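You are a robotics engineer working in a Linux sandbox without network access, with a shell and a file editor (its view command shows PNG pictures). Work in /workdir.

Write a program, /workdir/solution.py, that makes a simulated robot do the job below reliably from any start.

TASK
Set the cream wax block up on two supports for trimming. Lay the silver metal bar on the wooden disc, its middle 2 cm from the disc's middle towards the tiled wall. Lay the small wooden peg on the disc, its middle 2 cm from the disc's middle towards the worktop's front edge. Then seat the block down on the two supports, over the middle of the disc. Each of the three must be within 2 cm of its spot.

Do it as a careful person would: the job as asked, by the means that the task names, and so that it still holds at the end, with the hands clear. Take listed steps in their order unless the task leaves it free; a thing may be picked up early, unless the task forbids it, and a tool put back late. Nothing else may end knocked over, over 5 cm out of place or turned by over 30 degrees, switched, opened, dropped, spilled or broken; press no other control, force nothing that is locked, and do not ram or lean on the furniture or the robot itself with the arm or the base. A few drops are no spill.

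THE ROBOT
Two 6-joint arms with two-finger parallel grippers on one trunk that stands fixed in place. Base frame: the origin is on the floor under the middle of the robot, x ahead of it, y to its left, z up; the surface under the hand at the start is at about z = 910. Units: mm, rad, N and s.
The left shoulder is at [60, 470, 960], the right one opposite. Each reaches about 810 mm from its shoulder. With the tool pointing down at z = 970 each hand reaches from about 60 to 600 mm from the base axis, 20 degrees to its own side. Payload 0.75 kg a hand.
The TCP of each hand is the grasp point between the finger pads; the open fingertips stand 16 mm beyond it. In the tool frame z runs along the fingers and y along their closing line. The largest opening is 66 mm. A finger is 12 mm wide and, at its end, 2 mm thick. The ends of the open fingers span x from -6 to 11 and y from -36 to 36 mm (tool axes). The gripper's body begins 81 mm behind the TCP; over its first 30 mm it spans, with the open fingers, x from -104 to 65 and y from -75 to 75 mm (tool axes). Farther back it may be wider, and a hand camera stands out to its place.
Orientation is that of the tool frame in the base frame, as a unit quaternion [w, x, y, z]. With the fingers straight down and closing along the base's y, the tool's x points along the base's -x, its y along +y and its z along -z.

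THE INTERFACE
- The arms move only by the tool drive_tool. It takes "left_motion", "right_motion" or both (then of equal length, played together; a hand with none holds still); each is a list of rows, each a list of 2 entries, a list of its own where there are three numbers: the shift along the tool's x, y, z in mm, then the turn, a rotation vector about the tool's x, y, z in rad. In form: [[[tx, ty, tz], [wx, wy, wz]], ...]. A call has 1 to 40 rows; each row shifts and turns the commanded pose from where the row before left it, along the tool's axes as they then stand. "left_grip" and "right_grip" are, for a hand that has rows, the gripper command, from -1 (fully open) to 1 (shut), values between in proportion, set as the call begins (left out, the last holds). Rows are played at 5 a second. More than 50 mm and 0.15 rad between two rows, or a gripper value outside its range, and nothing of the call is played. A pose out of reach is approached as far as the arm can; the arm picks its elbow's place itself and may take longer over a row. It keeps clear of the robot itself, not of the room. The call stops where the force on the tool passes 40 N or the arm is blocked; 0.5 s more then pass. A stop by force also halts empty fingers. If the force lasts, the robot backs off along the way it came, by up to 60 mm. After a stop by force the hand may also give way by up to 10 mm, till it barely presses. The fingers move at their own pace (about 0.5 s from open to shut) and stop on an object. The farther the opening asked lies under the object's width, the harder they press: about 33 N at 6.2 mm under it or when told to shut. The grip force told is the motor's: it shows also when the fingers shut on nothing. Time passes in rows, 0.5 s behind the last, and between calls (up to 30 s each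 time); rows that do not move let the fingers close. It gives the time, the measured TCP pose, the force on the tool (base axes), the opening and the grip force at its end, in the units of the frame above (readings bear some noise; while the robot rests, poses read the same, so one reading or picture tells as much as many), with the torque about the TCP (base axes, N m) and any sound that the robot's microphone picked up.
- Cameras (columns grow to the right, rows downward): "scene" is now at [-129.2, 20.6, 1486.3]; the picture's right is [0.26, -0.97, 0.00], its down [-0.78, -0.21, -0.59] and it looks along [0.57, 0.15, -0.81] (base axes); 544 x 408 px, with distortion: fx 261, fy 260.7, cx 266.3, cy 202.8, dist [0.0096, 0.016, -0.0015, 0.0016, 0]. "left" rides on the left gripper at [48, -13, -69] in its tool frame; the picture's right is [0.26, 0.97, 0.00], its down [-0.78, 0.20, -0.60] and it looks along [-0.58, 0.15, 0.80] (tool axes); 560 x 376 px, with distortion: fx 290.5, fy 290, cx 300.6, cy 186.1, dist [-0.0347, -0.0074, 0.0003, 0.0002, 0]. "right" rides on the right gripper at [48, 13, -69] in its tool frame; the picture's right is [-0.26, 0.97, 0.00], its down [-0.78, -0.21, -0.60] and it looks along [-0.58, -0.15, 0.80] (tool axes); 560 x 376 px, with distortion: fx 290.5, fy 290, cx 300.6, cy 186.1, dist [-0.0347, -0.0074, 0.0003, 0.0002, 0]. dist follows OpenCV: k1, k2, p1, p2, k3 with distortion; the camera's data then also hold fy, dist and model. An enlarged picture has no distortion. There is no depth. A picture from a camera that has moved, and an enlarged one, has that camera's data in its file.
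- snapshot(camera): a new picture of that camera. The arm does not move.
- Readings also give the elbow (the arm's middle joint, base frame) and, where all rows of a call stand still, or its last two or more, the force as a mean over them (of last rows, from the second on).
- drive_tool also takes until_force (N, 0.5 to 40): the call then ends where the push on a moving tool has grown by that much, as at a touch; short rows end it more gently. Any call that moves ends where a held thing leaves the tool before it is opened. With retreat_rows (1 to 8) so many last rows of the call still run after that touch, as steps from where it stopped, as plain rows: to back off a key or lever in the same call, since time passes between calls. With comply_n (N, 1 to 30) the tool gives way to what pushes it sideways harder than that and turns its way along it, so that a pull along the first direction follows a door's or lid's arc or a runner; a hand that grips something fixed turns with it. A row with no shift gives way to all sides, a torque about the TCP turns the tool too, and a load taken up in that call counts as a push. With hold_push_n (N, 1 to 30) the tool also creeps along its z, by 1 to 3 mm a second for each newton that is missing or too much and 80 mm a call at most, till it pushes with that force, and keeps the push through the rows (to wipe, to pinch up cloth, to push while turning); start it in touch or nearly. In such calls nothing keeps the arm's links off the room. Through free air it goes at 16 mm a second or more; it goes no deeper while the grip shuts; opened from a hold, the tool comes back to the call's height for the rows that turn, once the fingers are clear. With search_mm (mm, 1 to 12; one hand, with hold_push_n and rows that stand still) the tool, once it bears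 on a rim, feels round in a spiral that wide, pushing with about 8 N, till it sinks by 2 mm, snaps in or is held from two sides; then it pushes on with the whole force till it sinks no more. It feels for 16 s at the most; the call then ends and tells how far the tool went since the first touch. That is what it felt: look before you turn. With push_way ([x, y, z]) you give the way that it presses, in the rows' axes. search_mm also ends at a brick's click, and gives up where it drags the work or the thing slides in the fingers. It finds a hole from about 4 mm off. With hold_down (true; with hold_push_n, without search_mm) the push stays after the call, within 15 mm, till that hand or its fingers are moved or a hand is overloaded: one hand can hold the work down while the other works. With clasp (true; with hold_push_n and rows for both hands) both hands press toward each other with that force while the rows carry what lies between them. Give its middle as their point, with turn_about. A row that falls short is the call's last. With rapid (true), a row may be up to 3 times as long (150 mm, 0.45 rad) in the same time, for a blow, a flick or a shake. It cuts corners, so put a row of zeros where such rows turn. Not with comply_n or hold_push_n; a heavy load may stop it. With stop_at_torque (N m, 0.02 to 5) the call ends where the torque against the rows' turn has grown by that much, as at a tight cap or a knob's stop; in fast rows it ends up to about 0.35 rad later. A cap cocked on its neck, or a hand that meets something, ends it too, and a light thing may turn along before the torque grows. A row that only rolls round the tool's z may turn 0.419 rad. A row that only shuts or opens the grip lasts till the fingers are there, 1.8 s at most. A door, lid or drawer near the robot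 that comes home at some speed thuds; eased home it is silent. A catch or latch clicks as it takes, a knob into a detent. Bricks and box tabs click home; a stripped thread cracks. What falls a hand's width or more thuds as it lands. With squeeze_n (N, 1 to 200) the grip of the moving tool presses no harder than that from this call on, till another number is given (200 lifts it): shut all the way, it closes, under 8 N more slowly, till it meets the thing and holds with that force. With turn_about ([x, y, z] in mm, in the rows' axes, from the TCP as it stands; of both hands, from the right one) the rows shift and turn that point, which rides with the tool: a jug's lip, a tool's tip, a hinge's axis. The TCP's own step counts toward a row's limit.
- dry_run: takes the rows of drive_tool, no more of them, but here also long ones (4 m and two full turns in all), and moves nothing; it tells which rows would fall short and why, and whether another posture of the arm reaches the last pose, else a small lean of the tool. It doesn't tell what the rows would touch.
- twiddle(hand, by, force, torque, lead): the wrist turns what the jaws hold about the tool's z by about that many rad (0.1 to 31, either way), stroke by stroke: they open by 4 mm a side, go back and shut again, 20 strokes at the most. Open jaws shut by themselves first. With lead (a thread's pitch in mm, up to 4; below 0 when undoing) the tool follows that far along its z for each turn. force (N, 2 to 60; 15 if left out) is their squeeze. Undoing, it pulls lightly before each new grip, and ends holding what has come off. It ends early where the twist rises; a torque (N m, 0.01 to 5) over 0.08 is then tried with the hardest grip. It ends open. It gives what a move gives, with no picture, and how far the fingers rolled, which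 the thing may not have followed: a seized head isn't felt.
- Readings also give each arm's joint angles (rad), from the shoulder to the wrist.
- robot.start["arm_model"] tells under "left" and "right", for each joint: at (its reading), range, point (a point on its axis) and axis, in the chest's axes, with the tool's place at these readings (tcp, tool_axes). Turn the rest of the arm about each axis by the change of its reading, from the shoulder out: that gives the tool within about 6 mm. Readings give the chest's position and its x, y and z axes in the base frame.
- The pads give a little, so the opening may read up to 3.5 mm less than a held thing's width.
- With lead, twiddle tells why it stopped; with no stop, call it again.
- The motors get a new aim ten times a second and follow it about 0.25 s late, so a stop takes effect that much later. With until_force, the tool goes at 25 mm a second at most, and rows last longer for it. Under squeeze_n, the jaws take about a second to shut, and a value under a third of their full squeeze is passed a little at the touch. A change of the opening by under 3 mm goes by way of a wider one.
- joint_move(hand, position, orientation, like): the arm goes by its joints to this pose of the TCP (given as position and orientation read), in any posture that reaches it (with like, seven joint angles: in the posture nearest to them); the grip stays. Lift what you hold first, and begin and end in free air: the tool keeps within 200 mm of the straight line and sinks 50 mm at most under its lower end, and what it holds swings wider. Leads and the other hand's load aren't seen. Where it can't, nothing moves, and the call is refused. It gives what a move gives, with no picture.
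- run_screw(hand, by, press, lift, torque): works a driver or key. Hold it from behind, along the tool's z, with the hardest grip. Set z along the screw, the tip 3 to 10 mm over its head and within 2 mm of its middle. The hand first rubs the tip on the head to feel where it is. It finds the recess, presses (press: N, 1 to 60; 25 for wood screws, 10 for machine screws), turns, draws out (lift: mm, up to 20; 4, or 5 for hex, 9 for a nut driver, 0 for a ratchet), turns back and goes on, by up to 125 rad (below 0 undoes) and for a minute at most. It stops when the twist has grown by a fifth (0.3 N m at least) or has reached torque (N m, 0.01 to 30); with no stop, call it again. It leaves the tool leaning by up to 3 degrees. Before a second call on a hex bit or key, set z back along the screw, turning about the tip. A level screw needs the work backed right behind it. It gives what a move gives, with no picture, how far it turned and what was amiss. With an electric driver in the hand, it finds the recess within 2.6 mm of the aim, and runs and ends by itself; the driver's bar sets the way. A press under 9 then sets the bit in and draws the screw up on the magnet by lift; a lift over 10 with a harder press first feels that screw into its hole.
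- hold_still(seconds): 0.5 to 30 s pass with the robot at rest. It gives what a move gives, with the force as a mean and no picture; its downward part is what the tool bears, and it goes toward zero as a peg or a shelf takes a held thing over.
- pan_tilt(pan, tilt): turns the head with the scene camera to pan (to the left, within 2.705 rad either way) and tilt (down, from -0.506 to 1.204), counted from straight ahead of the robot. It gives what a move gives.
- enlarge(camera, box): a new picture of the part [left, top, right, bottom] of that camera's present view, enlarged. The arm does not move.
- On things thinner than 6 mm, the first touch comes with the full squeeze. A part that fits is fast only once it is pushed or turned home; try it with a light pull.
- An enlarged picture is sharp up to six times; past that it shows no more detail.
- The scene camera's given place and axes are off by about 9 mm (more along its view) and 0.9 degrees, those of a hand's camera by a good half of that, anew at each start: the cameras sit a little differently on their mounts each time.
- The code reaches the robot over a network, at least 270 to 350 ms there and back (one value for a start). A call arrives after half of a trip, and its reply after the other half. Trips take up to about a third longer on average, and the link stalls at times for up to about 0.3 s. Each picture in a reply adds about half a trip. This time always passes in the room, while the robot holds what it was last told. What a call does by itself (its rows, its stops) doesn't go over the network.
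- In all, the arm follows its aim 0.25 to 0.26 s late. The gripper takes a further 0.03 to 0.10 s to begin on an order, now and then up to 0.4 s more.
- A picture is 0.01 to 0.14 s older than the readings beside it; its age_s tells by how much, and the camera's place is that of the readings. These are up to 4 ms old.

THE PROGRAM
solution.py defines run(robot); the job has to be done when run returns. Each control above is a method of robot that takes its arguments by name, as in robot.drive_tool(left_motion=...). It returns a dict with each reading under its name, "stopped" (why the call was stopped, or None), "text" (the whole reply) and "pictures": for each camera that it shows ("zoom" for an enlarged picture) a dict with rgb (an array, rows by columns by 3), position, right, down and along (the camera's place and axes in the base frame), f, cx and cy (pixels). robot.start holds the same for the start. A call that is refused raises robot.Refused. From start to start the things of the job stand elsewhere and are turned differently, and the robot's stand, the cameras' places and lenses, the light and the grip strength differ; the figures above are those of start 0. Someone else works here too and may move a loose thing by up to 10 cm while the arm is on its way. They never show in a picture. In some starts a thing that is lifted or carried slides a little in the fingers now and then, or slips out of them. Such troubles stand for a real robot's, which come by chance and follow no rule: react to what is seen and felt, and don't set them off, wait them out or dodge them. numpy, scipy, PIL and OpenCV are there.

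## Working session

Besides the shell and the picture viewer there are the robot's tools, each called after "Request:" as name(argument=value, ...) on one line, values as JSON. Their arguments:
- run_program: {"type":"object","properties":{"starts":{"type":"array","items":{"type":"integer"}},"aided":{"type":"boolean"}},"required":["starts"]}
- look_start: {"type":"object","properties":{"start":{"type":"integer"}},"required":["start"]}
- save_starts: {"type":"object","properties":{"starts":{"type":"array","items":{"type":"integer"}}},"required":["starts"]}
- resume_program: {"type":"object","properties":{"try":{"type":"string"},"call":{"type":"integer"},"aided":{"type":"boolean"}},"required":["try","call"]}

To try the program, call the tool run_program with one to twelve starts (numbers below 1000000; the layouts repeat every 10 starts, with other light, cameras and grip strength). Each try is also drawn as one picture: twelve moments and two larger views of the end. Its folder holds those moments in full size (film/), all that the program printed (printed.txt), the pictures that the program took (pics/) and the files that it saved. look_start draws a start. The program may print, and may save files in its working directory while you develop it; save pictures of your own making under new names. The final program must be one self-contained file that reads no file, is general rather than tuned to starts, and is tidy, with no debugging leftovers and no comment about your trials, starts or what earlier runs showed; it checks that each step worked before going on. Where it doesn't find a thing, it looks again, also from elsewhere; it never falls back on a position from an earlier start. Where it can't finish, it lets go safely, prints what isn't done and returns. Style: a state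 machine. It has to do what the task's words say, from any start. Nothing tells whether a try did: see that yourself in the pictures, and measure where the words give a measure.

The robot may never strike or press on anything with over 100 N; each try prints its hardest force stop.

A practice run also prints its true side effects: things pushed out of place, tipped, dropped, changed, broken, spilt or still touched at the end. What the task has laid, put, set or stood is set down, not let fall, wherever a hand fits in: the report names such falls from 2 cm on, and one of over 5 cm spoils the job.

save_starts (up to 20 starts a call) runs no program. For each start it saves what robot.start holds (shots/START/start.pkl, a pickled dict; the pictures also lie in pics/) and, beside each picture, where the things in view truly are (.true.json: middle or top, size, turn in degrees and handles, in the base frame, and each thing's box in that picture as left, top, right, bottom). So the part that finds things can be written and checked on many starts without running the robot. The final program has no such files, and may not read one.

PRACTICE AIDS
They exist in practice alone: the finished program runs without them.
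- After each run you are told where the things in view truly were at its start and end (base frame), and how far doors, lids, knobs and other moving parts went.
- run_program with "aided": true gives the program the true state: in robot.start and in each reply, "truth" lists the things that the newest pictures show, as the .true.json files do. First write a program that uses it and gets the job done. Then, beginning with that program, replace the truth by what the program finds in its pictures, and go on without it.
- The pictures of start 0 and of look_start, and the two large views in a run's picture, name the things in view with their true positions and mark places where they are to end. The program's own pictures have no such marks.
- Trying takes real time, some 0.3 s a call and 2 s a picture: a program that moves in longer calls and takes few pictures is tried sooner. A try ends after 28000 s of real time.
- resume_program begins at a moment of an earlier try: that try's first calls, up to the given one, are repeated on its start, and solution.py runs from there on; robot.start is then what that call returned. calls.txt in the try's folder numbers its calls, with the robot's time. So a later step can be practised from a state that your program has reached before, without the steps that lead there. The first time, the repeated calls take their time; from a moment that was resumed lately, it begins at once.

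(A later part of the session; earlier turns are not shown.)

```bash
cd /workdir && cat src/g_job.py
```

```text
# ---------------------------------------------------------------- the head camera

class Head:
    """The scene camera, with the correction of its pose that the calibration finds."""

    def __init__(self, robot):
        self.robot = robot
        self.correction = np.eye(4)
        robot.pan_tilt(pan=0.05, tilt=0.8)
        self.wide = View(robot.snapshot(camera="scene")["pictures"]["scene"])

    def close_up(self, point, width):
        """An enlarged view, about that many mm wide at the point."""
        point = apply(inverse(self.correction), point)
        size = self.wide.size * np.clip(width * self.wide.scale_at(point) / self.wide.size[0], 1 / 6, 1)
        corner = np.clip(self.wide.project(point) - size / 2, 0, self.wide.size - size)
        reply = self.robot.enlarge(camera="scene", box=np.r_[corner, corner + size].astype(int).tolist())
        view = View(reply["pictures"]["zoom"])
        view.pose = self.correction @ view.pose
        return view

    def overview(self):
        return [self.close_up([x, y, WORKTOP_Z], 480) for x in (380, 640) for y in (-270, 50, 370)]

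    def correct(self, move, views):
        self.correction = move @ self.correction
        for view in views:
            view.pose = move @ view.pose


# ---------------------------------------------------------------- a thing in the hand

def squared_grip(tool, thing):
    """The tool's pose in the frame of a thing that the fingers have centred and squared."""
    held = inverse(tool) @ thing
    up = unit(held[:3, 2] * [1, 0, 1])
    across = np.array([0.0, 1.0, 0.0])
    return inverse(pose_of(held[:3, 3] * [1, 0, 1], np.array([np.cross(across, up), across, up]).T))


def righted(grip, first_grip):
    """The grip on a thing that has swung, once setting it down has turned it back in the fingers."""
    rotation = first_grip[:3, :3]
    return pose_of(apply(grip, TIP) - rotation @ TIP, rotation)


def held_pose(name, views, tool, grip):
    """Where a held thing is: as it was gripped, unless the views show that it has slid or swung."""
    shape, gripped = SHAPES[name], tool @ inverse(grip)

    def belief(fit):
        slip = step_between(np.eye(4), inverse(gripped) @ fit.pose)
        return rating_of(fit._replace(shown=1)) - 0.003 * np.linalg.norm(slip[:3]) - 0.3 * abs(slip[4])

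    best = fit_shape(shape, views, gripped, {}, IN_HAND * [1, 1, 1, 1, 0.02, 1])
    for pitch, slide in itertools.product((0, 7, -7, 14, -14, 21, -21),
                                          ((0, 0, 0), (0, 0, -7), (9, 0, 0), (-9, 0, 0))):
        if belief(best) > 0.88:
            break
        swung = tool @ pose_of(TIP, turn("y", pitch)) @ pose_of(-TIP)
        best = max(best, fit_shape(shape, views, swung @ inverse(grip) @ pose_of(slide), {}, IN_HAND),
                   key=belief)
    return best.pose if best.support > 0.84 and belief(best) > SEEN else gripped


# ---------------------------------------------------------------- the job

NEEDED = ("disc", "block", "bar", "peg")    # in the order in which they are looked for
TOLERANCE = 15.0   # how far from its spot a thing may be measured and still be left there
LEEWAY = {"bar": 12.0, "peg": 11.0, "block": 7.0}    # from where they make a sound seat
CARRY_Z = 955.0    # of a carried thing's underside: low, yet clear of the others
HOVER = 48.0       # over the pick-up pose
MOST_VISITS = 16


class CannotFinish(Exception):
    pass


class Job:
    """The state machine: each state is a method that returns the next one."""

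    def __init__(self, robot):
        self.robot = robot
        self.arms = [Arm(robot, "left"), Arm(robot, "right")]
        self.head = self.worktop = self.overview = self.setting = None
        self.bare = np.zeros((0, 3))    # points known to be bare worktop
        self.things = {}                # name: pose, of what lies about, as last seen
        self.laid = set()               # the things that were set down at their places
        self.arm = self.name = self.pick = self.place = None
        self.aside = None               # where the thing goes, if not to its place
        self.grip = None                # the tool in the held thing's frame
        self.rechecked = False          # whether its place was seen unhidden since the pick-up

    def run(self):
        state, visits = self.survey, Counter()
        try:
            while state is not None:
                visits[state.__name__] += 1
                if visits[state.__name__] > MOST_VISITS:
                    raise CannotFinish(f"too many tries at '{state.__name__}'")
                try:
                    state = state()
                except (Interrupted, self.robot.Refused) as reason:
                    print(f"Stopped in '{state.__name__}': {reason}")
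                    state = self.recover
        except CannotFinish as reason:
            self.give_up(reason)

    # -- states: getting to know the scene

    def survey(self):
        """Takes the arms out of the view and maps the worktop."""
        for arm in self.arms:
            self.withdraw(arm)
        self.head = Head(self.robot)
        self.overview = self.head.overview()
        return self.calibrate

    def calibrate(self):
        """Levels the head camera by the hands' views, and gets its height from the disc's size."""
        rough, sightings = SpeckleMap(self.overview), []
        for arm in self.arms:
            for pose in self.lookouts(arm):
                arm.move([pose], opening=FULL_OPENING)
                view, matches = arm.look(rough)
                if matches is not None:
                    sightings.append((arm, arm.read, (view, *matches)))
                    break
            else:
                raise CannotFinish(f"the {arm.name} hand cannot tell where it is")
            self.withdraw(arm)
        self.head.correct(levelling(self.overview[0].eye, [seen for _, _, seen in sightings]),
                          self.overview)
        disc = search("disc", self.overview, {}, height_doubt=20)
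        if disc is not None:
            self.head.correct(pose_of(UP * (WORKTOP_Z - disc[2, 3])), self.overview)
        self.worktop = SpeckleMap(self.overview)
        for arm, read, (view, _, _) in sightings:
            self.note_bare(self.worktop.locate(view))
            arm.forget_offsets()
            arm.learn(read, view.pose @ inverse(arm.mount))
        return self.find

    def find(self):
        """Searches the worktop for every thing that is not where it was last seen."""
        views, self.overview = self.overview or self.head.overview(), None
        for name in NEEDED + ("pitcher",):
            if not (self.confirm(name, views) or self.seek(name, views)):
                self.things.pop(name, None)
        return self.look_elsewhere if self.missing() else self.choose

    def look_elsewhere(self):
        """Searches for what is missing with the hand cameras, and once more with the head's."""
        for arm in self.arms:
            for pose in self.lookouts(arm):
                if self.missing():
                    arm.move([pose], opening=FULL_OPENING)
                    for view, name in itertools.product(self.look(arm), self.missing()):
                        self.seek(name, [view], cell=64)
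            self.withdraw(arm)
        for name in self.missing():
            self.seek(name, self.head.overview(), cell=64)
        if self.missing():
            raise CannotFinish("not found: " + ", ".join(self.missing()))
        return self.choose

    # -- states: moving one thing

    def choose(self):
        """Picks the first step that is not done, and the arm and grip for it."""
        if not self.undone():
            print("Done: the block is seated on the bar and the peg.")
            return None
        name = self.name = self.undone()[0]
        if name == "bar":
            self.setting = choose_setting(self.arms, self.things)
        self.aside, self.rechecked = None, False
        target = self.target()
        transfer = plan_transfer(self.arms, name, self.things[name], target, self.things)
        blocker = "block" if self.under_block("bar") or self.under_block("peg") else (
            self.in_the_way(target, 12) or self.in_the_way(self.things[name], 1 if transfer.arm else 30))
        if blocker:
            self.name = blocker
            transfer, self.aside, _ = plan_relay(self.arms, blocker, target, self.bare, self.things)
        elif transfer.cost > 6:
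            first_leg, spot, cost = plan_relay(self.arms, name, target, self.bare, self.things)
            if cost + 3 < transfer.cost and cost < 30:
                transfer, self.aside = first_leg, spot
        if transfer.arm is None:
            raise CannotFinish(f"no arm can move the {self.name}")
        _, self.arm, self.pick, self.place = transfer
        return self.approach

    def approach(self):
        """Brings the open hand over the thing and makes sure that it is still there."""
        arm, tool = self.arm, self.pick.tool
        back = (15 * tool[:3, 0] - HOVER * tool[:3, 2]) * [1, 1, 0]
        hover = min((shifted(tool, UP * HOVER + share * back) for share in (1, 0.5, 0)),
                    key=lambda pose: crowding(hand_points(arm, pose, FULL_OPENING), self.things))
        arm.move(route(arm, arm.pose, shifted(hover, UP * 40), self.things) + [hover],
                 opening=FULL_OPENING)
        view = self.head.close_up(self.things[self.name][:3, 3], 300)
        hand_view = self.look(arm)
        if not self.follow([view] + hand_view, UNSURE if hand_view else ON_LEVEL):
            return self.start_over(f"the {self.name} is not where it was")
        return self.grasp

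    def grasp(self):
        """Lines the fingers up just over the thing, goes down round it and shuts them."""
        arm, (_, width, height) = self.arm, SHAPES[self.name].size
        arm.close_in(shifted(self.pick.tool, UP * (height + 7)), opening=self.pick.opening)
        hand_view = self.look(arm)
        if hand_view and not self.follow(hand_view, ON_LEVEL):
            return self.start_over(f"the {self.name} is not under the hand")
        tool = self.pick.tool
        arm.line_up(shifted(tool, UP * (height + 7)), min(2.5, (self.pick.opening - width) / 6))
        arm.close_in(tool, speed=40)
        for slack in (1.0, 1.5, 2.0, 3.0):
            if arm.pose[2, 3] > tool[2, 3] + slack:
                arm.sink(min(arm.pose[2, 3] - tool[2, 3], 5))
        if arm.pose[2, 3] > tool[2, 3] + 5:
            return self.start_over(f"the fingers did not get down beside the {self.name}")
        self.grip = squared_grip(arm.pose, self.things.pop(self.name))
        self.laid.discard(self.name)
        arm.grip(0)
        return self.lift if self.holding() else self.start_over(f"the fingers missed the {self.name}")

    def lift(self):
        """Takes the thing up to the carrying height."""
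        raised = self.aloft(self.arm.pose)
        if raised[2, 3] > self.arm.pose[2, 3] + 15:
            self.arm.swing_up(14)
        self.arm.move([raised], speed=80)
        return self.carry if self.holding() else self.start_over(f"the {self.name} stayed behind")

    def carry(self):
        """Takes the thing to over its place."""
        self.convey(self.place.tool)
        return self.aim if self.holding() else self.start_over(f"the {self.name} slipped out")

    def aim(self):
        """Checks the place and how the thing sits in the fingers, and plans the last move by both."""
        arm, name = self.arm, self.name
        hand_view, _ = arm.look(self.worktop)
        view = self.head.close_up(self.place.tool[:3, 3], 320)
        held = held_pose(name, [view, hand_view], arm.pose, self.grip)
        self.grip = squared_grip(arm.pose, held)
        if not self.rechecked and any(self.seems_moved(base, view, held) for base in self.bases()):
            print(f"Looking again: the place for the {name} seems to have moved.")
            return self.rethink
        for grip in (self.grip, righted(self.grip, self.pick.grip)):
            self.place = plan_place(arm, name, self.target(), grip, self.things)
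            if self.place.tool is not None:
                break
        else:
            return self.rethink
        lack = step_between(arm.pose, self.place.tool)
        return self.carry if np.hypot(*lack[:2]) > 20 or np.linalg.norm(lack[3:]) > 0.2 else self.set_down

    def rethink(self):
        """Backs off with the thing, looks again, and finds a way to its place, else to a free spot."""
        self.convey(self.pick.tool)
        views, self.rechecked = self.head.overview(), True
        found = all([self.confirm(base, views) or self.seek(base, views) for base in self.bases()])
        spots = free_spots(self.name, self.pick.tool[:3, 3], self.bare, self.things)
        if found and self.aside is None and self.undone()[0] == self.name:
            spots = itertools.chain([None], spots)
            if self.name == "bar":
                self.setting = choose_setting(self.arms, self.things)
        for self.aside in spots:
            self.place = plan_place(self.arm, self.name, self.target(), self.grip, self.things)
            if self.place.cost < 10:
                return self.carry
        raise CannotFinish(f"no way to set the {self.name} down")

    def set_down(self):
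        """Lowers the thing till it bears, lets go and withdraws."""
        self.lower(self.place.tool)
        self.things[self.name] = resting_pose(self.name, self.arm.pose @ inverse(self.grip), self.things)
        if self.aside is None:
            self.laid.add(self.name)
        self.clear_off()
        return self.check

    def check(self):
        """Looks at what was set down, and at what lies near it."""
        view = self.head.close_up(self.things[self.name][:3, 3], 300)
        near = [name for name in NEEDED if view.shows(view.project(self.things[name][:3, 3]), 90)]
        return self.choose if all([self.confirm(name, [view]) for name in near]) else self.find

    def recover(self):
        """Goes on after a move that ended early."""
        if self.worktop is None:
            return self.survey
        if self.grip is not None and self.holding():
            return self.lift
        return self.start_over("the move was cut short")

    def start_over(self, reason):
        print(f"Looking again: {reason}.")
        self.clear_off()
        return self.find

    def give_up(self, reason):
        """Puts back what is in the hand, and withdraws."""
        try:
            if self.grip is not None and self.holding():
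                self.convey(self.pick.tool)
                self.lower(self.pick.tool)
            self.clear_off()
        except (Interrupted, self.robot.Refused) as stop:
            print(f"Could not withdraw: {stop}")
        print(f"Not done ({reason}): " + ", ".join(f"the {name} is not in place" for name in self.undone()))

    # -- what is where

    def missing(self):
        return [name for name in NEEDED if name not in self.things]

    def others(self, name):
        return {other: pose for other, pose in self.things.items() if other != name}

    def bases(self):
        """The things by which the held one is placed."""
        return ("disc",) + STEPS[:STEPS.index(self.name)] if self.aside is None else ()

    def refine(self, name, views, doubt):
        """Fits the thing's outline near where it was last seen; False if it is not there."""
        fit = fit_shape(SHAPES[name], views, self.things[name], self.others(name), doubt)
        return self.note(name, fit.pose if rating_of(fit) > SEEN else None)

    def confirm(self, name, views):
        """Whether views with the hands clear show the thing about where it was, or the block on it."""
        if name not in self.things:
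            return False
        pose = self.things[name]
        if blends_in(name, pose):
            return self.under_block(name) or self.note(name, peg_on_wood(views, pose[:3, 3], 12))
        return self.refine(name, views, doubt_about(pose)) or self.under_block(name)

    def seek(self, name, views, cell=128):
        """Searches the work area for a thing; False if it is not there."""
        pose = search(name, views, self.others(name), cell)
        found = self.note(name, pose)
        if name == "peg" and "disc" in self.things and (not found or blends_in(name, pose)):
            found |= self.note(name, peg_on_wood(views, self.things["disc"][:3, 3], 55))
        return found

    def note(self, name, pose):
        if pose is not None:
            self.things[name] = pose
        return pose is not None

    def under_block(self, name):
        if name not in ("bar", "peg") or "block" not in self.things:
            return False
        block, pose = self.things["block"], self.things[name]
        return block[2, 3] > pose[2, 3] + 2 and clearance(pose[None, :3, 3], "block", block) < 5

    def seems_moved(self, name, view, held):
        """Whether a thing that is plain to see, past the held one, is no longer where it was."""
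        pose = self.things[name]
        if blends_in(name, pose):
            return False
        fit = fit_shape(SHAPES[name], [view], pose, {**self.others(name), self.name: held})
        shift = np.linalg.norm(fit.pose[:3, 3] - pose[:3, 3])
        return fit.shown > 0.3 and (fit.support < 0.4 or fit.support > 0.8 and shift > 5)

    def look(self, arm):
        """A list with the hand camera's view, or an empty one if the view's pose is not sure."""
        view, matches = arm.look(self.worktop)
        self.note_bare(matches)
        return [] if matches is None else [view]

    def note_bare(self, matches):
        if matches is not None:
            self.bare = np.vstack([self.bare, matches[1]])

    def is_done(self, name):
        """Whether a step holds, given that the earlier ones do."""
        if name not in self.laid or name not in self.things or "disc" not in self.things:
            return False
        pose = self.things[name]
        off_spot = pose[:3, 3] - spot_of(name, self.things["disc"])
        off = inverse(target_of(name, self.things, self.setting)) @ pose
        return (np.hypot(*off_spot[:2]) < TOLERANCE and np.linalg.norm(off[:3, 3]) < LEEWAY[name]
                and abs(half_turn(yaw_of(off))) < 20 and tilt_of(off) < 8)

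    def undone(self):
        """The steps from the first one on that does not hold."""
        return list(itertools.dropwhile(self.is_done, STEPS))

    def target(self):
        return target_of(self.name, self.things, self.setting) if self.aside is None else self.aside

    def in_the_way(self, pose, room):
        """A thing of a later step that leaves this one less than that room at the pose, or None."""
        points = apply(pose, footprint(self.name))
        for other in reversed(STEPS[STEPS.index(self.name) + 1:]):
            place = self.things[other]
            if clearance(points, other, place) < room and place[2, 3] > pose[2, 3] - 20:
                return other
        return None

    # -- pieces of moves

    @staticmethod
    def lookouts(arm):
        """Poses, well above everything, from which a hand camera overlooks the worktop."""
        return [arm.as_seen(pose_of([x, y * arm.side, 1085], attitude(heading * arm.side)))
                for x, y, heading in ((310, 170, -45), (300, 30, -20), (400, 200, -80))]

    def follow(self, views, doubt):
        """Refines the thing's pose and the pick-up with it; False if either fails."""
        if not self.refine(self.name, views, doubt) and not blends_in(self.name, self.things[self.name]):
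            return False
        pick = plan_pick(self.arm, self.name, self.things[self.name], self.pick.grip,
                         self.pick.opening, self.things)
        if pick.tool is None or np.linalg.norm(step_between(self.pick.tool, pick.tool)[3:]) > 0.8:
            return False
        self.pick = pick
        return True

    def holding(self):
        return abs(self.arm.opening + 1 - SHAPES[self.name].size[1]) < 4.5

    def aloft(self, tool):
        """The tool's pose, at the height for carrying the held thing."""
        underside = apply(tool @ inverse(self.grip), footprint(self.name))
        return shifted(tool, UP * (CARRY_Z - underside[:, 2].min()))

    def convey(self, tool):
        start = self.aloft(self.arm.pose)
        self.arm.move([start] + route(self.arm, start, self.aloft(tool), self.things), speed=130)

    def lower(self, tool):
        """Goes down to the pose, and on in short steps till the hand no longer follows."""
        arm, stalls = self.arm, 0
        arm.close_in(shifted(tool, UP * 13), speed=50)
        arm.line_up(shifted(tool, UP * 13), 2.0)
        arm.close_in(shifted(tool, UP), speed=25)
        for _ in range(10):
            before = arm.pose[2, 3]
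            arm.sink(3)
            stalls = stalls + 1 if before - arm.pose[2, 3] < 1.3 else 0
            if stalls >= (1 if arm.pose[2, 3] < tool[2, 3] + 3 else 4):
                break

    def clear_off(self):
        """Lets go, and takes the hands out of the way."""
        if self.grip is not None:
            self.grip = None
            self.arm.grip(max(self.arm.opening, SHAPES[self.name].size[1]) + RELEASE_GAP)
        for arm in self.arms:
            self.withdraw(arm)

    def withdraw(self, arm):
        if arm.pose[2, 3] < CARRY_Z + 15:
            arm.swing_up(36)
        if np.linalg.norm(arm.pose[:3, 3] - arm.rest_pose[:3, 3]) > 30:
            raised = shifted(arm.pose, UP * max(1050 - arm.pose[2, 3], 15))
            arm.move([raised] + route(arm, raised, arm.rest_pose, self.things), speed=230)


def run(robot):
    Job(robot).run()
```

```bash
cd /workdir && cat src/d_fingers.py src/e_arm.py
```

```text
# ---------------------------------------------------------------- the hand camera's mount

TIP = np.array([4.5, 0.0, 16.0])    # the middle between the fingertips, in the tool frame
TIP_HALF_WIDTH = 5.0


def finger_outline(opening):
    """Points on the edges of both fingertips (tool frame), and the way out of the finger at each."""
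    points, normals = [], []
    for side in (-1, 1):
        near, far = (TIP + [x, side * opening / 2, 0] for x in (TIP_HALF_WIDTH, -TIP_HALF_WIDTH))
        for start, run, out in ((near, (3.6, side * 8.8, -18), (1, 0, 0.2)),
                                (near, far - near, (0, 0, 1)),
                                (far, (-6.3, side * 1.2, -18), (-1, 0, 0.3))):
            points += [start + share * np.array(run) for share in np.linspace(0.1, 0.9, 12)]
            normals += [out] * 12
    return np.array(points), np.array(normals, float)


def finger_zone(view, mount):
    """The part of a hand camera's picture in which the fingers can be: from their tips down."""
    (x0, y0), (x1, y1) = view.project(TIP + [[TIP_HALF_WIDTH + 1, y, 2] for y in (-20, 20)], mount)
    y, x = np.indices(view.robot.shape)
    return y > y0 + (x - x0) * (y1 - y0) / (x1 - x0)


def camera_mount(view, given, opening):
    """The hand camera's true pose in the tool frame, from where it sees the fingertips, or None."""
    points, normals = finger_outline(opening)
    light = view.colour[..., 0]
    doubt = np.array([6, 6, 6, 0.007, 0.007, 0.007])

    def ways_out(mount):
        pixels = view.project(points, mount)
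        along = unit(np.gradient(pixels.reshape(6, 12, 2), axis=1).reshape(-1, 2))
        across = along[:, ::-1] * [1, -1]
        outward = view.project(points + normals, mount) - pixels
        return pixels, across * np.sign(np.sum(across * outward, axis=1))[:, None]

    def brightening(places, ways, gap):
        return sample(light, places + gap * ways[:, None]) - sample(light, places - gap * ways[:, None])

    def solved(found, ways, weight, start):
        def misfit(step):
            gaps = np.sum((view.project(points, nudged(given, step)) - found) * ways, axis=1)
            return np.r_[gaps * weight, step / doubt]
        return least_squares(misfit, start, x_scale=doubt, loss="soft_l1")

    found, ways = ways_out(given)
    shifts = np.array(list(itertools.product(range(-64, 65, 2), repeat=2)))
    for finger in (slice(0, 36), slice(36, 72)):
        rise = brightening(found[finger, None] + shifts, ways[finger], 3.0)
        found[finger] += shifts[np.clip(rise, 0, 0.8).sum(0).argmax()]
    fit = solved(found, ways, 1.0, np.zeros(6))
    for reach in (5, 3):
        pixels, ways = ways_out(nudged(given, fit.x))
        offsets = np.linspace(-reach, reach, 25)
        rise = brightening(pixels[:, None] + ways[:, None] * offsets[:, None], ways, 1.0)
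        clear = rise.max(1) > 0.15
        fit = solved(pixels + ways * offsets[rise.argmax(1), None], ways, clear, fit.x)
    return nudged(given, fit.x) if np.mean(clear & (np.abs(fit.fun[:-6]) < 1.5)) > 0.7 else None


# ---------------------------------------------------------------- the arms

FULL_OPENING = 66.0
FINGERS_DOWN = np.diag([-1.0, 1.0, -1.0])

# How far (rad) friction makes each joint trail its command, when its angle grows and when it falls.
# The shoulder's lag on the way up grows with the arm's stretch (per mm).
LAG_FORTH = np.array([0.002, 0.006, 0.010, 0.002, 0.003, 0.004])
LAG_BACK = np.array([0.002, 0.004, 0.010, 0.002, 0.008, 0.004])
LAG_BY_STRETCH = np.array([0, 5e-5, 0, 0, 0, 0])

# The readings are off by an offset in each joint, a shift and a turn.  These are the doubts about
# them at first, what is added from one look to the next, and the doubt about a pose that is seen.
OFFSET_DOUBT = np.repeat([0.015, 0.04, 15.0, 0.003], 3)
OFFSET_DRIFT = np.repeat([0.0, 0.0, 0.8, 0.002], 3)
SIGHT_DOUBT = np.repeat([0.3, 0.001], 3)


class Interrupted(Exception):
    """A move ended early."""


def attitude(heading, lean=0.0, roll=0.0):
    """The tool pointing down, its camera facing the heading, its fingers leaning that way."""
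    return turn("z", heading) @ turn("x", roll) @ turn("y", -lean) @ FINGERS_DOWN


def forearm_axes(joints):
    return rotation_of([0, 0, joints[0]]) @ rotation_of([0, joints[1] + joints[2], 0])


class Arm:
    """One arm.  Its poses are true ones, as the cameras have them, unless called 'read' or 'aim'."""

    def __init__(self, robot, name):
        self.robot, self.name = robot, name
        model = robot.start["arm_model"][name]
        _, shoulder, _, elbow, _, wrist, _ = np.array(model["point"])
        self.shoulder = shoulder + robot.start["chest position"]
        self.upper_arm, self.forearm, self.hand = (
            np.linalg.norm(link) for link in (elbow - shoulder, wrist - elbow, model["tcp"] - wrist))
        self.ranges = np.array(model["range"])
        self.side = np.sign(self.shoulder[1])
        self.forget_offsets()
        self.take_readings(robot.start)
        self.stand_at_reading()
        self.given_mount = None
        self.mount = None

    def take_readings(self, reply):
        w, x, y, z = reply[self.name + "_orientation"]
        self.read = pose_of(reply[self.name + "_position"], Rotation.from_quat([x, y, z, w]).as_matrix())
        self.opening = reply[self.name + "_width"]

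    def stand_at_reading(self):
        self.aim = self.read        # the pose that the arm is to follow
        self.lead = np.zeros(6)     # how far each joint is commanded ahead of that
        self.command = self.read

    @property
    def pose(self):
        return self.as_seen(self.read)

    @property
    def rest_pose(self):
        return self.as_seen(pose_of(self.shoulder + [200, -10 * self.side, 140], attitude(0)))

    # -- the error of the readings

    def forget_offsets(self):
        self.offsets, self.covariance = np.zeros(12), np.diag(OFFSET_DOUBT ** 2)

    def error_slopes(self, pose):
        """How each of the offsets shifts and turns the hand at this pose."""
        joints, wrist = self.joints_at(pose), self.shoulder + self.wrist_from_shoulder(pose)
        forearm = forearm_axes(joints)
        _, hinge, along = forearm.T
        axes = np.array([UP, hinge, hinge, along, forearm @ rotation_of(UP * joints[3])[:, 1], pose[:3, 2]])
        pivots = [self.shoulder] * 2 + [wrist - self.forearm * along] + [wrist] * 3
        return np.c_[np.c_[np.cross(axes, pose[:3, 3] - pivots), axes].T, np.eye(6)]

    def as_seen(self, read):
        return nudged(read, self.error_slopes(read) @ self.offsets)

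    def as_read(self, pose):
        return nudged(pose, -self.error_slopes(shifted(pose, -self.offsets[6:9])) @ self.offsets)

    def learn(self, read, seen):
        """Updates the offsets, as a Kalman filter does, by a pose that was both read and seen."""
        slopes, covariance = self.error_slopes(read), self.covariance + np.diag(OFFSET_DRIFT ** 2)
        spread = slopes @ covariance @ slopes.T + np.diag(SIGHT_DOUBT ** 2)
        gain = covariance @ slopes.T @ np.linalg.inv(spread)
        self.offsets = self.offsets + gain @ step_between(self.as_seen(read), seen)
        self.covariance = covariance - gain @ spread @ gain.T

    # -- kinematics, of poses as they are read

    def wrist_from_shoulder(self, read):
        return read[:3, 3] - self.hand * read[:3, 2] - self.shoulder

    def spare_reach(self, read):
        return self.upper_arm + self.forearm - np.linalg.norm(self.wrist_from_shoulder(read))

    def pulled_in(self, read, spare):
        """The pose, drawn level towards the shoulder till the arm has that much reach to spare."""
        wrist = self.wrist_from_shoulder(read)
        limit = np.sqrt((self.upper_arm + self.forearm - spare) ** 2 - wrist[2] ** 2)
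        return shifted(read, wrist * [1, 1, 0] * min(limit / np.hypot(*wrist[:2]) - 1, 0))

    def joints_at(self, read):
        """The arm's bearing, the upper arm's angle from the vertical, the elbow's and the wrist's."""
        wrist = self.wrist_from_shoulder(read)
        span, links = np.linalg.norm(wrist), np.array([self.upper_arm, self.forearm])
        bends = np.arccos(np.clip((span ** 2 + links ** 2 - links[::-1] ** 2) / (2 * span * links), -1, 1))
        joints = [np.arctan2(wrist[1], wrist[0]), np.arccos(wrist[2] / span) - bends[0], bends.sum()]
        m = forearm_axes(joints).T @ read[:3, :3]
        return np.r_[joints, np.arctan2(m[1, 2], m[0, 2]), np.arccos(np.clip(m[2, 2], -1, 1)),
                     np.arctan2(m[2, 1], -m[2, 0])]

    def pose_at(self, joints):
        upper_arm = Rotation.from_euler("ZY", joints[:2]).apply(UP * self.upper_arm)
        forearm = forearm_axes(joints)
        tool = forearm @ Rotation.from_euler("ZYZ", joints[3:]).as_matrix()
        return pose_of(self.shoulder + upper_arm + self.forearm * forearm[:, 2] + self.hand * tool[:, 2], tool)

    def between(self, start, end, shares):
        """Poses on a straight line.  The hand turns the way round that its wrist allows."""
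        ends = []
        for pose in (start, end):
            heading, roll, pitch = Rotation.from_matrix(pose[:3, :3] @ FINGERS_DOWN).as_euler("ZXY", True)
            wrist = self.wrist_from_shoulder(pose)
            outward = np.degrees(np.arctan2(wrist[1], wrist[0]))
            ends.append(np.r_[pose[:3, 3], outward + (heading - outward + 180) % 360 - 180, -pitch, roll])
        mixes = [ends[0] + share * (ends[1] - ends[0]) for share in shares]
        return [pose_of(mix[:3], attitude(*mix[3:])) for mix in mixes]

    # -- moving

    def commands_for(self, aims):
        """Poses to command, one a row, that lead each joint by its lag along these aims."""
        track = np.array([self.joints_at(aim) for aim in [self.aim] + aims])
        commands = [self.command]
        for aim, joints, ahead in zip([self.aim] + aims, track, np.diff(track, axis=0, append=track[-1:])):
            back = LAG_BACK + LAG_BY_STRETCH * np.linalg.norm(aim[:3, 3] - self.shoulder)
            self.lead = np.clip(self.lead + 30 * ahead, -back, LAG_FORTH)
            command = self.pose_at(joints + self.lead)
            step = step_between(commands[-1], command)
            rows = 1 + int(max(np.linalg.norm(step[:3]) / 48, np.linalg.norm(step[3:]) / 0.14))
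            commands += self.between(commands[-1], command, np.linspace(0, 1, rows + 1)[1:])
        return commands[1:]

    def play(self, aims, opening=None):
        """Drives along these aims, about one a row."""
        commands = self.commands_for(aims)
        for first in range(0, len(commands), 40):
            chunk = commands[first:first + 40]
            steps = [inverse(a) @ b for a, b in zip([self.command] + chunk, chunk)]
            order = {self.name + "_motion": [[step[:3, 3].tolist(), vector_of(step[:3, :3]).tolist()]
                                             for step in steps]}
            if opening is not None:
                order[self.name + "_grip"] = float(np.clip(1 - 2 * opening / FULL_OPENING, -1, 1))
            reply = self.robot.drive_tool(**order)
            self.take_readings(reply)
            if reply["stopped"]:
                self.stand_at_reading()
                raise Interrupted(reply["stopped"])
            self.command = chunk[-1]
        self.aim = aims[-1]

    def glide(self, start, end, speed):
        """Aims that ease from one to the other at this top speed (mm/s)."""
        probe = step_between(*self.between(start, end, (0.45, 0.55))) * 10
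        rows = 1.5 * max(np.linalg.norm(probe[:3]) * 5 / speed, np.linalg.norm(probe[3:]) / 0.13)
        time = np.linspace(0, 1, int(rows) + 2)[1:]
        return [self.pulled_in(aim, 2.5) for aim in self.between(start, end, time ** 2 * (3 - 2 * time))]

    def move(self, poses, speed=200.0, opening=None):
        """Passes through the poses, to within some millimetres."""
        aims = [self.aim]
        for pose in poses:
            aims += self.glide(aims[-1], self.as_read(pose), speed)
        self.play(aims[1:], opening)

    def close_in(self, pose, speed=60.0, opening=None):
        """Moves the aim by what the hand still lacks to this pose."""
        self.play(self.glide(self.aim, nudged(self.aim, step_between(self.pose, pose)), speed), opening)

    def line_up(self, pose, tolerance):
        """Corrects the hand till it is at the pose, within the tolerance across the fingers."""
        for _ in range(4):
            lack = pose[:3, 3] - self.pose[:3, 3]
            if abs(lack @ pose[:3, 1]) > tolerance or np.hypot(*lack[:2]) > 3 or abs(lack[2]) > 6:
                self.close_in(pose)

    def sink(self, depth):
        self.play(self.glide(self.aim, shifted(self.aim, -UP * depth), 30.0))

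    def swing_up(self, height):
        """Lifts the hand by the shoulder alone, so that it leaves without a swerve."""
        joints = self.joints_at(self.aim)
        swing = np.eye(6)[1] * height / np.linalg.norm(self.aim[:3, 3] - self.shoulder)
        self.play([self.pose_at(joints - swing * share) for share in (0.15, 0.4, 0.7, 1)])

    def grip(self, opening):
        self.play([self.aim], opening)

    # -- seeing

    def look(self, worktop):
        """Takes a picture and corrects the hand's pose by it.  Gives the view and its matches."""
        if self.given_mount is None:
            self.take_readings(self.robot.hold_still(seconds=0.5))
        view = View(self.robot.snapshot(camera=self.name)["pictures"][self.name])
        if self.given_mount is None:
            self.given_mount = inverse(self.read) @ view.pose
        self.read = view.pose @ inverse(self.given_mount)
        if self.mount is None:
            self.mount = camera_mount(view, self.given_mount, self.opening)
        if self.mount is None:
            return view, None
        view.pose = self.pose @ self.mount
        matches = worktop.locate(view)
        view.robot *= finger_zone(view, self.mount)
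        if matches is not None:
            self.learn(self.read, view.pose @ inverse(self.mount))
        return view, matches
```

```bash
cd /workdir && cat src/f_plan.py; cat dev/exp_drop.py; cat dev/appendix.py; cat dev/build.sh
```

```text
# ---------------------------------------------------------------- planning

# Where the fingertips take each thing, best first: the place along it, the height over its
# underside and the opening beforehand.  The bar goes by a raised end, as its middle is too thin.
Hold = namedtuple("Hold", "place height opening cost")
HOLDS = {
    "bar": [Hold(-42, 4.5, 46, 0), Hold(42, 4.5, 46, 0.7), Hold(-45, 6, 32, 5), Hold(45, 6, 32, 6)],
    "peg": [Hold(0, 3.8, 34, 0), Hold(-15, 3.8, 34, 0.7), Hold(0, 5, 20, 5), Hold(-23, 5, 20, 6)],
    "block": [Hold(0, 5, FULL_OPENING, 0), Hold(-10, 5, FULL_OPENING, 0.7), Hold(0, 11, FULL_OPENING, 5)],
}
EASY_ROLL = {"bar": 7.0, "peg": 7.0, "block": 3.5}    # degrees that do no harm at the pick-up
LEANS = (0, 8, 16, 22, 28, 34, 40, -10)
ROLLS = (0, 3, -3, 6, -6, 9, -9, 12, -12, 16, -16, 20, -20, 25, -25)
RELEASE_GAP = 10.0    # how much wider than the thing the fingers open to let go

Choice = namedtuple("Choice", "cost tool grip opening")
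Transfer = namedtuple("Transfer", "cost arm pick place")
NO_CHOICE = Choice(np.inf, None, None, None)
NO_TRANSFER = Transfer(np.inf, None, None, None)

HAND_BODY = np.vstack([box_points((-35, 35), (-75, 75), (-112, -75)),     # the fingers' rail
                       box_points((-104, -50), (-27, 27), (-135, -85)),   # the bracket behind
                       box_points((45, 65), (-28, 28), (-100, -55)),      # the camera
                       box_points((-35, 35), (-45, 45), (-225, -130), 30)])
FOREARM = box_points((-45, 45), (-45, 45), (-180, 0), 45)
FINGER = np.array([(x, y, z) for z, low, high, thickness in (
    (16, -1, 10, 2), (8, -3, 12, 6), (0, -6, 13, 9), (-10, -10, 16, 14), (-22, -16, 20, 20),
    (-40, -25, 27, 24), (-60, -25, 27, 24)) for x in (low, (low + high) / 2, high) for y in (0, thickness)])


def hand_points(arm, tool, opening):
    """Points on the hand and the forearm's front half."""
    finger = FINGER + [0, opening / 2, 0]
    forearm = pose_of(arm.shoulder + arm.wrist_from_shoulder(tool), forearm_axes(arm.joints_at(tool)))
    return np.vstack([apply(tool, np.vstack([HAND_BODY, finger, finger * [1, -1, 1]])),
                      apply(forearm, FOREARM)])


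def clearance(points, name, pose):
    """The least distance of the points from a thing; zero if one is in it or under it."""
    local, gaps = apply(inverse(pose), points), []
    for part in SHAPES[name].parts:
        if part.is_box:
            sideways = np.linalg.norm((local - np.clip(local, part.low, part.high))[:, :2], axis=1)
        else:
            sideways = np.maximum(np.linalg.norm(local[:, :2], axis=1) - SHAPES[name].size[0] / 2, 0)
        gaps.append(np.hypot(sideways, np.maximum(local[:, 2] - part.high[2], 0)).min())
    return min(gaps)


def crowding(points, things):
    """The cost of coming this near to the things."""
    cost = 0.0
    for name, pose in things.items():
        least, ample = (12, 35) if name == "pitcher" else (0.5, 7)
        gap = clearance(points, name, pose)
        cost += np.inf if gap < least else 4 * ramp(gap, ample, least) ** 2
    return cost


def posture_cost(arm, tool, opening, things):
    """The cost of holding the tool there: infinite where the arm cannot, or would hit something."""
    read = arm.as_read(tool)
    spare = arm.spare_reach(read)
    if spare < 9 or np.hypot(*arm.wrist_from_shoulder(read)[:2]) < 160:
        return np.inf
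    angles = np.abs(arm.joints_at(read)[3:])
    if np.any(angles > arm.ranges[4:, 1] - [0.4, 0.1, 0.4]):
        return np.inf
    return (5 * ramp(spare, 50, 9) ** 2 + (angles[2] / 1.8) ** 4
            + crowding(hand_points(arm, tool, opening), things))


def grips_on(name):
    """The ways to hold a thing: each one's cost, the tool in the thing's frame, and the opening."""
    for hold, lean in itertools.product(HOLDS[name], LEANS):
        rotation, slant = attitude(0, lean), np.radians(lean)
        tip = [hold.place + 3 * np.tan(slant), 0, hold.height + TIP_HALF_WIDTH * abs(np.sin(slant))]
        yield hold.cost + (lean / 25) ** 2, pose_of(tip - rotation @ TIP, rotation), hold.opening


def best_tool_pose(arm, thing, grip, opening, easy_roll, low_width, things):
    """The cheapest way to have the hand at a thing's pose: from either end, rolled as need be.

    A rolled hand is raised so that what spans 'low_width' does not dip into the ground.
    """
    best = NO_CHOICE
    for roll, heading in itertools.product(ROLLS, (0, 180)):
        cost = (roll / easy_roll) ** 2
        if cost >= min(best.cost, 12):
            break
        lift = UP * low_width / 2 * abs(np.sin(np.radians(roll)))
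        tool = thing @ pose_of(lift, turn("z", heading) @ turn("x", roll)) @ grip
        cost += posture_cost(arm, tool, opening, things)
        if cost < best.cost:
            best = Choice(cost, tool, grip, opening)
    return best


def obstacles(things, name, pose):
    """The things to keep clear of while handling one: not itself, nor the disc that bears it."""
    harmless = (name, "disc") if pose[2, 3] > DISC_TOP - 4 else (name,)
    return {other: place for other, place in things.items() if other not in harmless}


def plan_pick(arm, name, pose, grip, opening, things):
    return best_tool_pose(arm, pose, grip, opening, EASY_ROLL[name], opening,
                          obstacles(things, name, pose))


def plan_place(arm, name, target, grip, things):
    width = SHAPES[name].size[1]
    return best_tool_pose(arm, target, grip, min(width + RELEASE_GAP, FULL_OPENING), 8.0, width,
                          obstacles(things, name, target))


def plan_transfer(arms, name, start, target, things):
    """The cheapest arm and grip that take a thing from the start to the target in one go."""
    best = NO_TRANSFER
    for (cost, grip, opening), arm in itertools.product(grips_on(name), arms):
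        if cost >= best.cost:
            continue
        put = plan_place(arm, name, target, grip, things)
        if cost + put.cost >= best.cost:
            continue
        pick = plan_pick(arm, name, start, grip, opening, things)
        if cost + put.cost + pick.cost < best.cost:
            best = Transfer(cost + put.cost + pick.cost, arm, pick, put)
    return best


def free_spots(name, near, bare, things):
    """Poses for a thing on bare worktop, clear of the others; the nearest to a point come first."""
    bare, needed = cKDTree(bare), footprint(name, margin=12, spacing=12)
    middles = level_grid(*WORK_AREA, 45.0, WORKTOP_Z).reshape(-1, 3)
    for middle in sorted(middles, key=lambda middle: np.linalg.norm(middle - near)):
        for yaw in (90, 45, 135, 0):
            pose = pose_of(middle, turn("z", yaw))
            points = apply(pose, needed)
            if bare.query(points)[0].max() < 15 and all(
                    clearance(points, other, things[other]) > 25 for other in things if other != name):
                yield pose


def plan_relay(arms, name, target, bare, things):
    """The first leg of the cheapest way by a free spot: its transfer, the spot, both legs' cost."""
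    start, best = things[name], (NO_TRANSFER, None, np.inf)
    between_arms = np.array([WORK_AREA[0][0] + 130, (start[1, 3] + target[1, 3]) / 4, WORKTOP_Z])
    for spot in itertools.islice(free_spots(name, between_arms, bare, things), 40):
        first = plan_transfer(arms, name, start, spot, things)
        if first.cost < best[2]:
            fixed = {other: things[other] for other in things if other not in STEPS}
            cost = first.cost + min(plan_transfer(arms, name, spot, target, fixed).cost, 30)
            best = min(best, (first, spot, cost), key=lambda option: option[2])
        if best[2] < 3:
            break
    return best


def route(arm, start, end, things):
    """Waypoints from the start to the end, swerving round the pitcher where it is in the way."""
    if "pitcher" not in things:
        return [end]
    pitcher = things["pitcher"]
    thirds = arm.between(start, end, (0.3, 0.7))
    options = [[end]] + [
        [shifted(pose, away * unit((pose[:3, 3] - pitcher[:3, 3]) * [1, 1, 0]) + up * UP)
         for pose in thirds] + [end]
        for away, up in ((30, 0), (60, 0), (100, 0), (40, 50), (0, 120))]

    def gap(poses):
        return min(clearance(hand_points(arm, pose, FULL_OPENING), "pitcher", pitcher) for pose in poses)

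    enough = min(45, gap([start, end]) - 2)
    gaps = [gap([pose for a, b in zip([start] + option, option)
                 for pose in arm.between(a, b, np.linspace(0, 1, 12))]) for option in options]
    return options[int(np.argmax(np.minimum(gaps, enough)))]


# ---------------------------------------------------------------- where the things belong

STEPS = ("bar", "peg", "block")
SPOTS = {"bar": 20.0, "peg": -20.0, "block": 0.0}    # from the disc's middle towards the wall

# The supports' direction, and a small shift of the whole where the arms are short of room.
Setting = namedtuple("Setting", "yaw shift")


def spot_of(name, disc):
    return disc[:3, 3] * [1, 1, 0] + SPOTS[name] * TO_WALL + DISC_TOP * UP


def target_of(name, things, setting):
    """The pose to give a thing, with those of the earlier steps lying as they do.

    The block lies lengthwise on both raised ends of the bar.  Where the supports run
    askew, each of the three gives way a little so that they stay in line.
    """
    spot = spot_of(name, things["disc"]) + setting.shift
    if name == "bar":
        rotation = turn("z", setting.yaw)
        return pose_of(spot - rotation[:, 0] * (SPOTS[name] * TO_WALL @ rotation[:, 0]) / 2, rotation)
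    bar = levelled(things["bar"], DISC_TOP)
    if name == "peg":
        return bar @ pose_of(apply(inverse(bar), spot) * [0.65, 1, 0])
    (along, _, _), (_, across, _) = apply(inverse(bar), [spot, things["peg"][:3, 3]])
    over_gap = bar @ pose_of([np.clip(along, -2, 2), 0.55 * across, 0])
    return resting_pose(name, over_gap, {support: things[support] for support in ("disc", "bar", "peg")})


def choose_setting(arms, things):
    """Supports along the wall and right on their spots, or as near to that as the arms can work."""
    fixed = {name: pose for name, pose in things.items() if name not in STEPS}

    def cost(setting):
        total = ((setting.yaw - 90) / 10) ** 2 + (np.linalg.norm(setting.shift) / 4) ** 2
        built = dict(fixed)
        for name in STEPS:
            built[name] = target_of(name, built, setting)
            best = 30.0
            for (own, grip, _), arm in itertools.product(grips_on(name), arms):
                if own < best:
                    best = min(best, own + plan_place(arm, name, built[name], grip, fixed).cost)
            total += best
        return total

    plain = min((Setting(yaw, np.zeros(3)) for yaw in range(60, 121, 5)), key=cost)
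    return min([plain] + [Setting(plain.yaw, 7 * turn("z", angle)[:, 0]) for angle in range(0, 360, 45)],
               key=cost)



_dropped=set()
_carry=Job.carry
def carry(s):
    if s.name in _dropped or s.aside is not None: return _carry(s)
    _dropped.add(s.name)
    rng=np.random.default_rng(int(abs(sum(s.robot.start['right_position'])+sum(s.robot.start['left_position']))*10)+len(_dropped))
    a=s.aloft(s.arm.pose);b=s.aloft(s.place.tool)
    d=np.linalg.norm((a-b)[:2,3]);f=1-rng.uniform(15,100)/d
    s.arm.move([a]+s.arm.between(a,b,[f]),speed=130)
    s.arm.grip(min(s.arm.opening+14,66))
    print('test drop',s.name,round(d*(1-f)))
    raise Interrupted('test drop')
Job.carry=carry


_plain_run = run
def run(robot):
    import pickle
    log=[('start',{},robot.start)]
    class Proxy:
        start=robot.start; Refused=robot.Refused
        def __getattr__(s,n):
            def f(**k):
                try: r=getattr(robot,n)(**k)
                except robot.Refused as e:
                    log.append((n,k,str(e))); raise
                log.append((n,k,r)); return r
            return f
    try: _plain_run(Proxy())
    finally: pickle.dump(log,open('log.pkl','wb'))
cd /workdir; cat src/*.py > solution.py; [ "$1" = final ] || cat dev/appendix.py >> solution.py; python3 -c "import solution"
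```

```bash
cd /workdir && sh dev/build.sh final && awk '{ if (length($0) > 100) print FILENAME": "FNR": "length($0) }' src/*.py | wc -l && awk '{ if (length($0) > 104) print FILENAME": "FNR": "length($0)": "$0 }' src/*.py; python3 - <<'E'
import ast,re,collections
src=open('/workdir/solution.py').read()
tree=ast.parse(src)
names=collections.Counter(re.findall(r'[A-Za-z_][A-Za-z_0-9]*',src))
for n in ast.walk(tree):
    if isinstance(n,(ast.FunctionDef,ast.ClassDef)) and names[n.name]<2: print('unused',n.name)
    if isinstance(n,ast.Name) and isinstance(n.ctx,ast.Store) and names[n.id]<2: print('unused var',n.id)
    if isinstance(n,ast.Attribute) and isinstance(n.ctx,ast.Store) and names[n.attr]<2: print('unused attr',n.attr)
for f in ast.walk(tree):
    if isinstance(f,ast.FunctionDef):
        st={n.id for n in ast.walk(f) if isinstance(n,ast.Name) and isinstance(n.ctx,ast.Store)}|{a.arg for a in f.args.args}
        ld={n.id for n in ast.walk(f) if isinstance(n,ast.Name) and isinstance(n.ctx,ast.Load)}
        if st-ld-{'_','self'}: print(f.name,st-ld-{'_','self'})
E
python3 -m pyflakes solution.py 2>&1 | head; ls runs | tail -20; df -h /workdir | tail -1
```

```text
47
src/c_shapes.py: 254: 106:     in_sight = view.shows(pixels) & (sample(view.robot, pixels) == 0) & unhidden(points, view.eye, others)
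src/c_shapes.py: 334: 108:         top, wood = gather(apply(pose, np.clip(points, core.min(0), core.max(0)) * [1, 1, 0] + UP * height))
src/c_shapes.py: 339: 105:         score = blur(np.prod([line[edge].sum(0) / max(edge.sum(), 1) for edge in edges], 0) ** 0.25, 0.7)
src/e_arm.py: 52: 105:         self.read = pose_of(reply[self.name + "_position"], Rotation.from_quat([x, y, z, w]).as_matrix())
src/e_arm.py: 78: 108:         axes = np.array([UP, hinge, hinge, along, forearm @ rotation_of(UP * joints[3])[:, 1], pose[:3, 2]])
src/e_arm.py: 114: 107:         bends = np.arccos(np.clip((span ** 2 + links ** 2 - links[::-1] ** 2) / (2 * span * links), -1, 1))
src/e_arm.py: 124: 111:         return pose_of(self.shoulder + upper_arm + self.forearm * forearm[:, 2] + self.hand * tool[:, 2], tool)
src/e_arm.py: 130: 106:             heading, roll, pitch = Rotation.from_matrix(pose[:3, :3] @ FINGERS_DOWN).as_euler("ZXY", True)
src/e_arm.py: 133: 106:             ends.append(np.r_[pose[:3, 3], outward + (heading - outward + 180) % 360 - 180, -pitch, roll])
src/e_arm.py: 143: 107:         for aim, joints, ahead in zip([self.aim] + aims, track, np.diff(track, axis=0, append=track[-1:])):
src/e_arm.py: 175: 105:         return [self.pulled_in(aim, 2.5) for aim in self.between(start, end, time ** 2 * (3 - 2 * time))]
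src/f_plan.py: 9: 106:     "block": [Hold(0, 5, FULL_OPENING, 0), Hold(-10, 5, FULL_OPENING, 0.7), Hold(0, 11, FULL_OPENING, 5)],
src/f_plan.py: 28: 108:     (-40, -25, 27, 24), (-60, -25, 27, 24)) for x in (low, (low + high) / 2, high) for y in (0, thickness)])
src/f_plan.py: 172: 105:         return min(clearance(hand_points(arm, pose, FULL_OPENING), "pitcher", pitcher) for pose in poses)
src/f_plan.py: 208: 105:     return resting_pose(name, over_gap, {support: things[support] for support in ("disc", "bar", "peg")})
src/f_plan.py: 228: 105:     return min([plain] + [Setting(plain.yaw, 7 * turn("z", angle)[:, 0]) for angle in range(0, 360, 45)],
src/g_job.py: 17: 105:         reply = self.robot.enlarge(camera="scene", box=np.r_[corner, corner + size].astype(int).tolist())
src/g_job.py: 182: 105:             self.in_the_way(target, 12) or self.in_the_way(self.things[name], 1 if transfer.arm else 30))
src/g_job.py: 259: 106:         return self.carry if np.hypot(*lack[:2]) > 20 or np.linalg.norm(lack[3:]) > 0.2 else self.set_down
src/g_job.py: 280: 105:         self.things[self.name] = resting_pose(self.name, self.arm.pose @ inverse(self.grip), self.things)
src/g_job.py: 314: 108:         print(f"Not done ({reason}): " + ", ".join(f"the {name} is not in place" for name in self.undone()))
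src/g_job.py: 416: 105:         if not self.refine(self.name, views, doubt) and not blends_in(self.name, self.things[self.name]):
python3.13: No module named pyflakes
011_start42
011_start43
011_start44
011_start45
011_start46
011_start47
011_start48
011_start49
012_start41
012_start47
012_start51
012_start52
012_start53
012_start54
012_start57
012_start61
013_start43
013_start45
013_start48
013_start49
/dev/vda        252G  3.6G   78G   5% /
```

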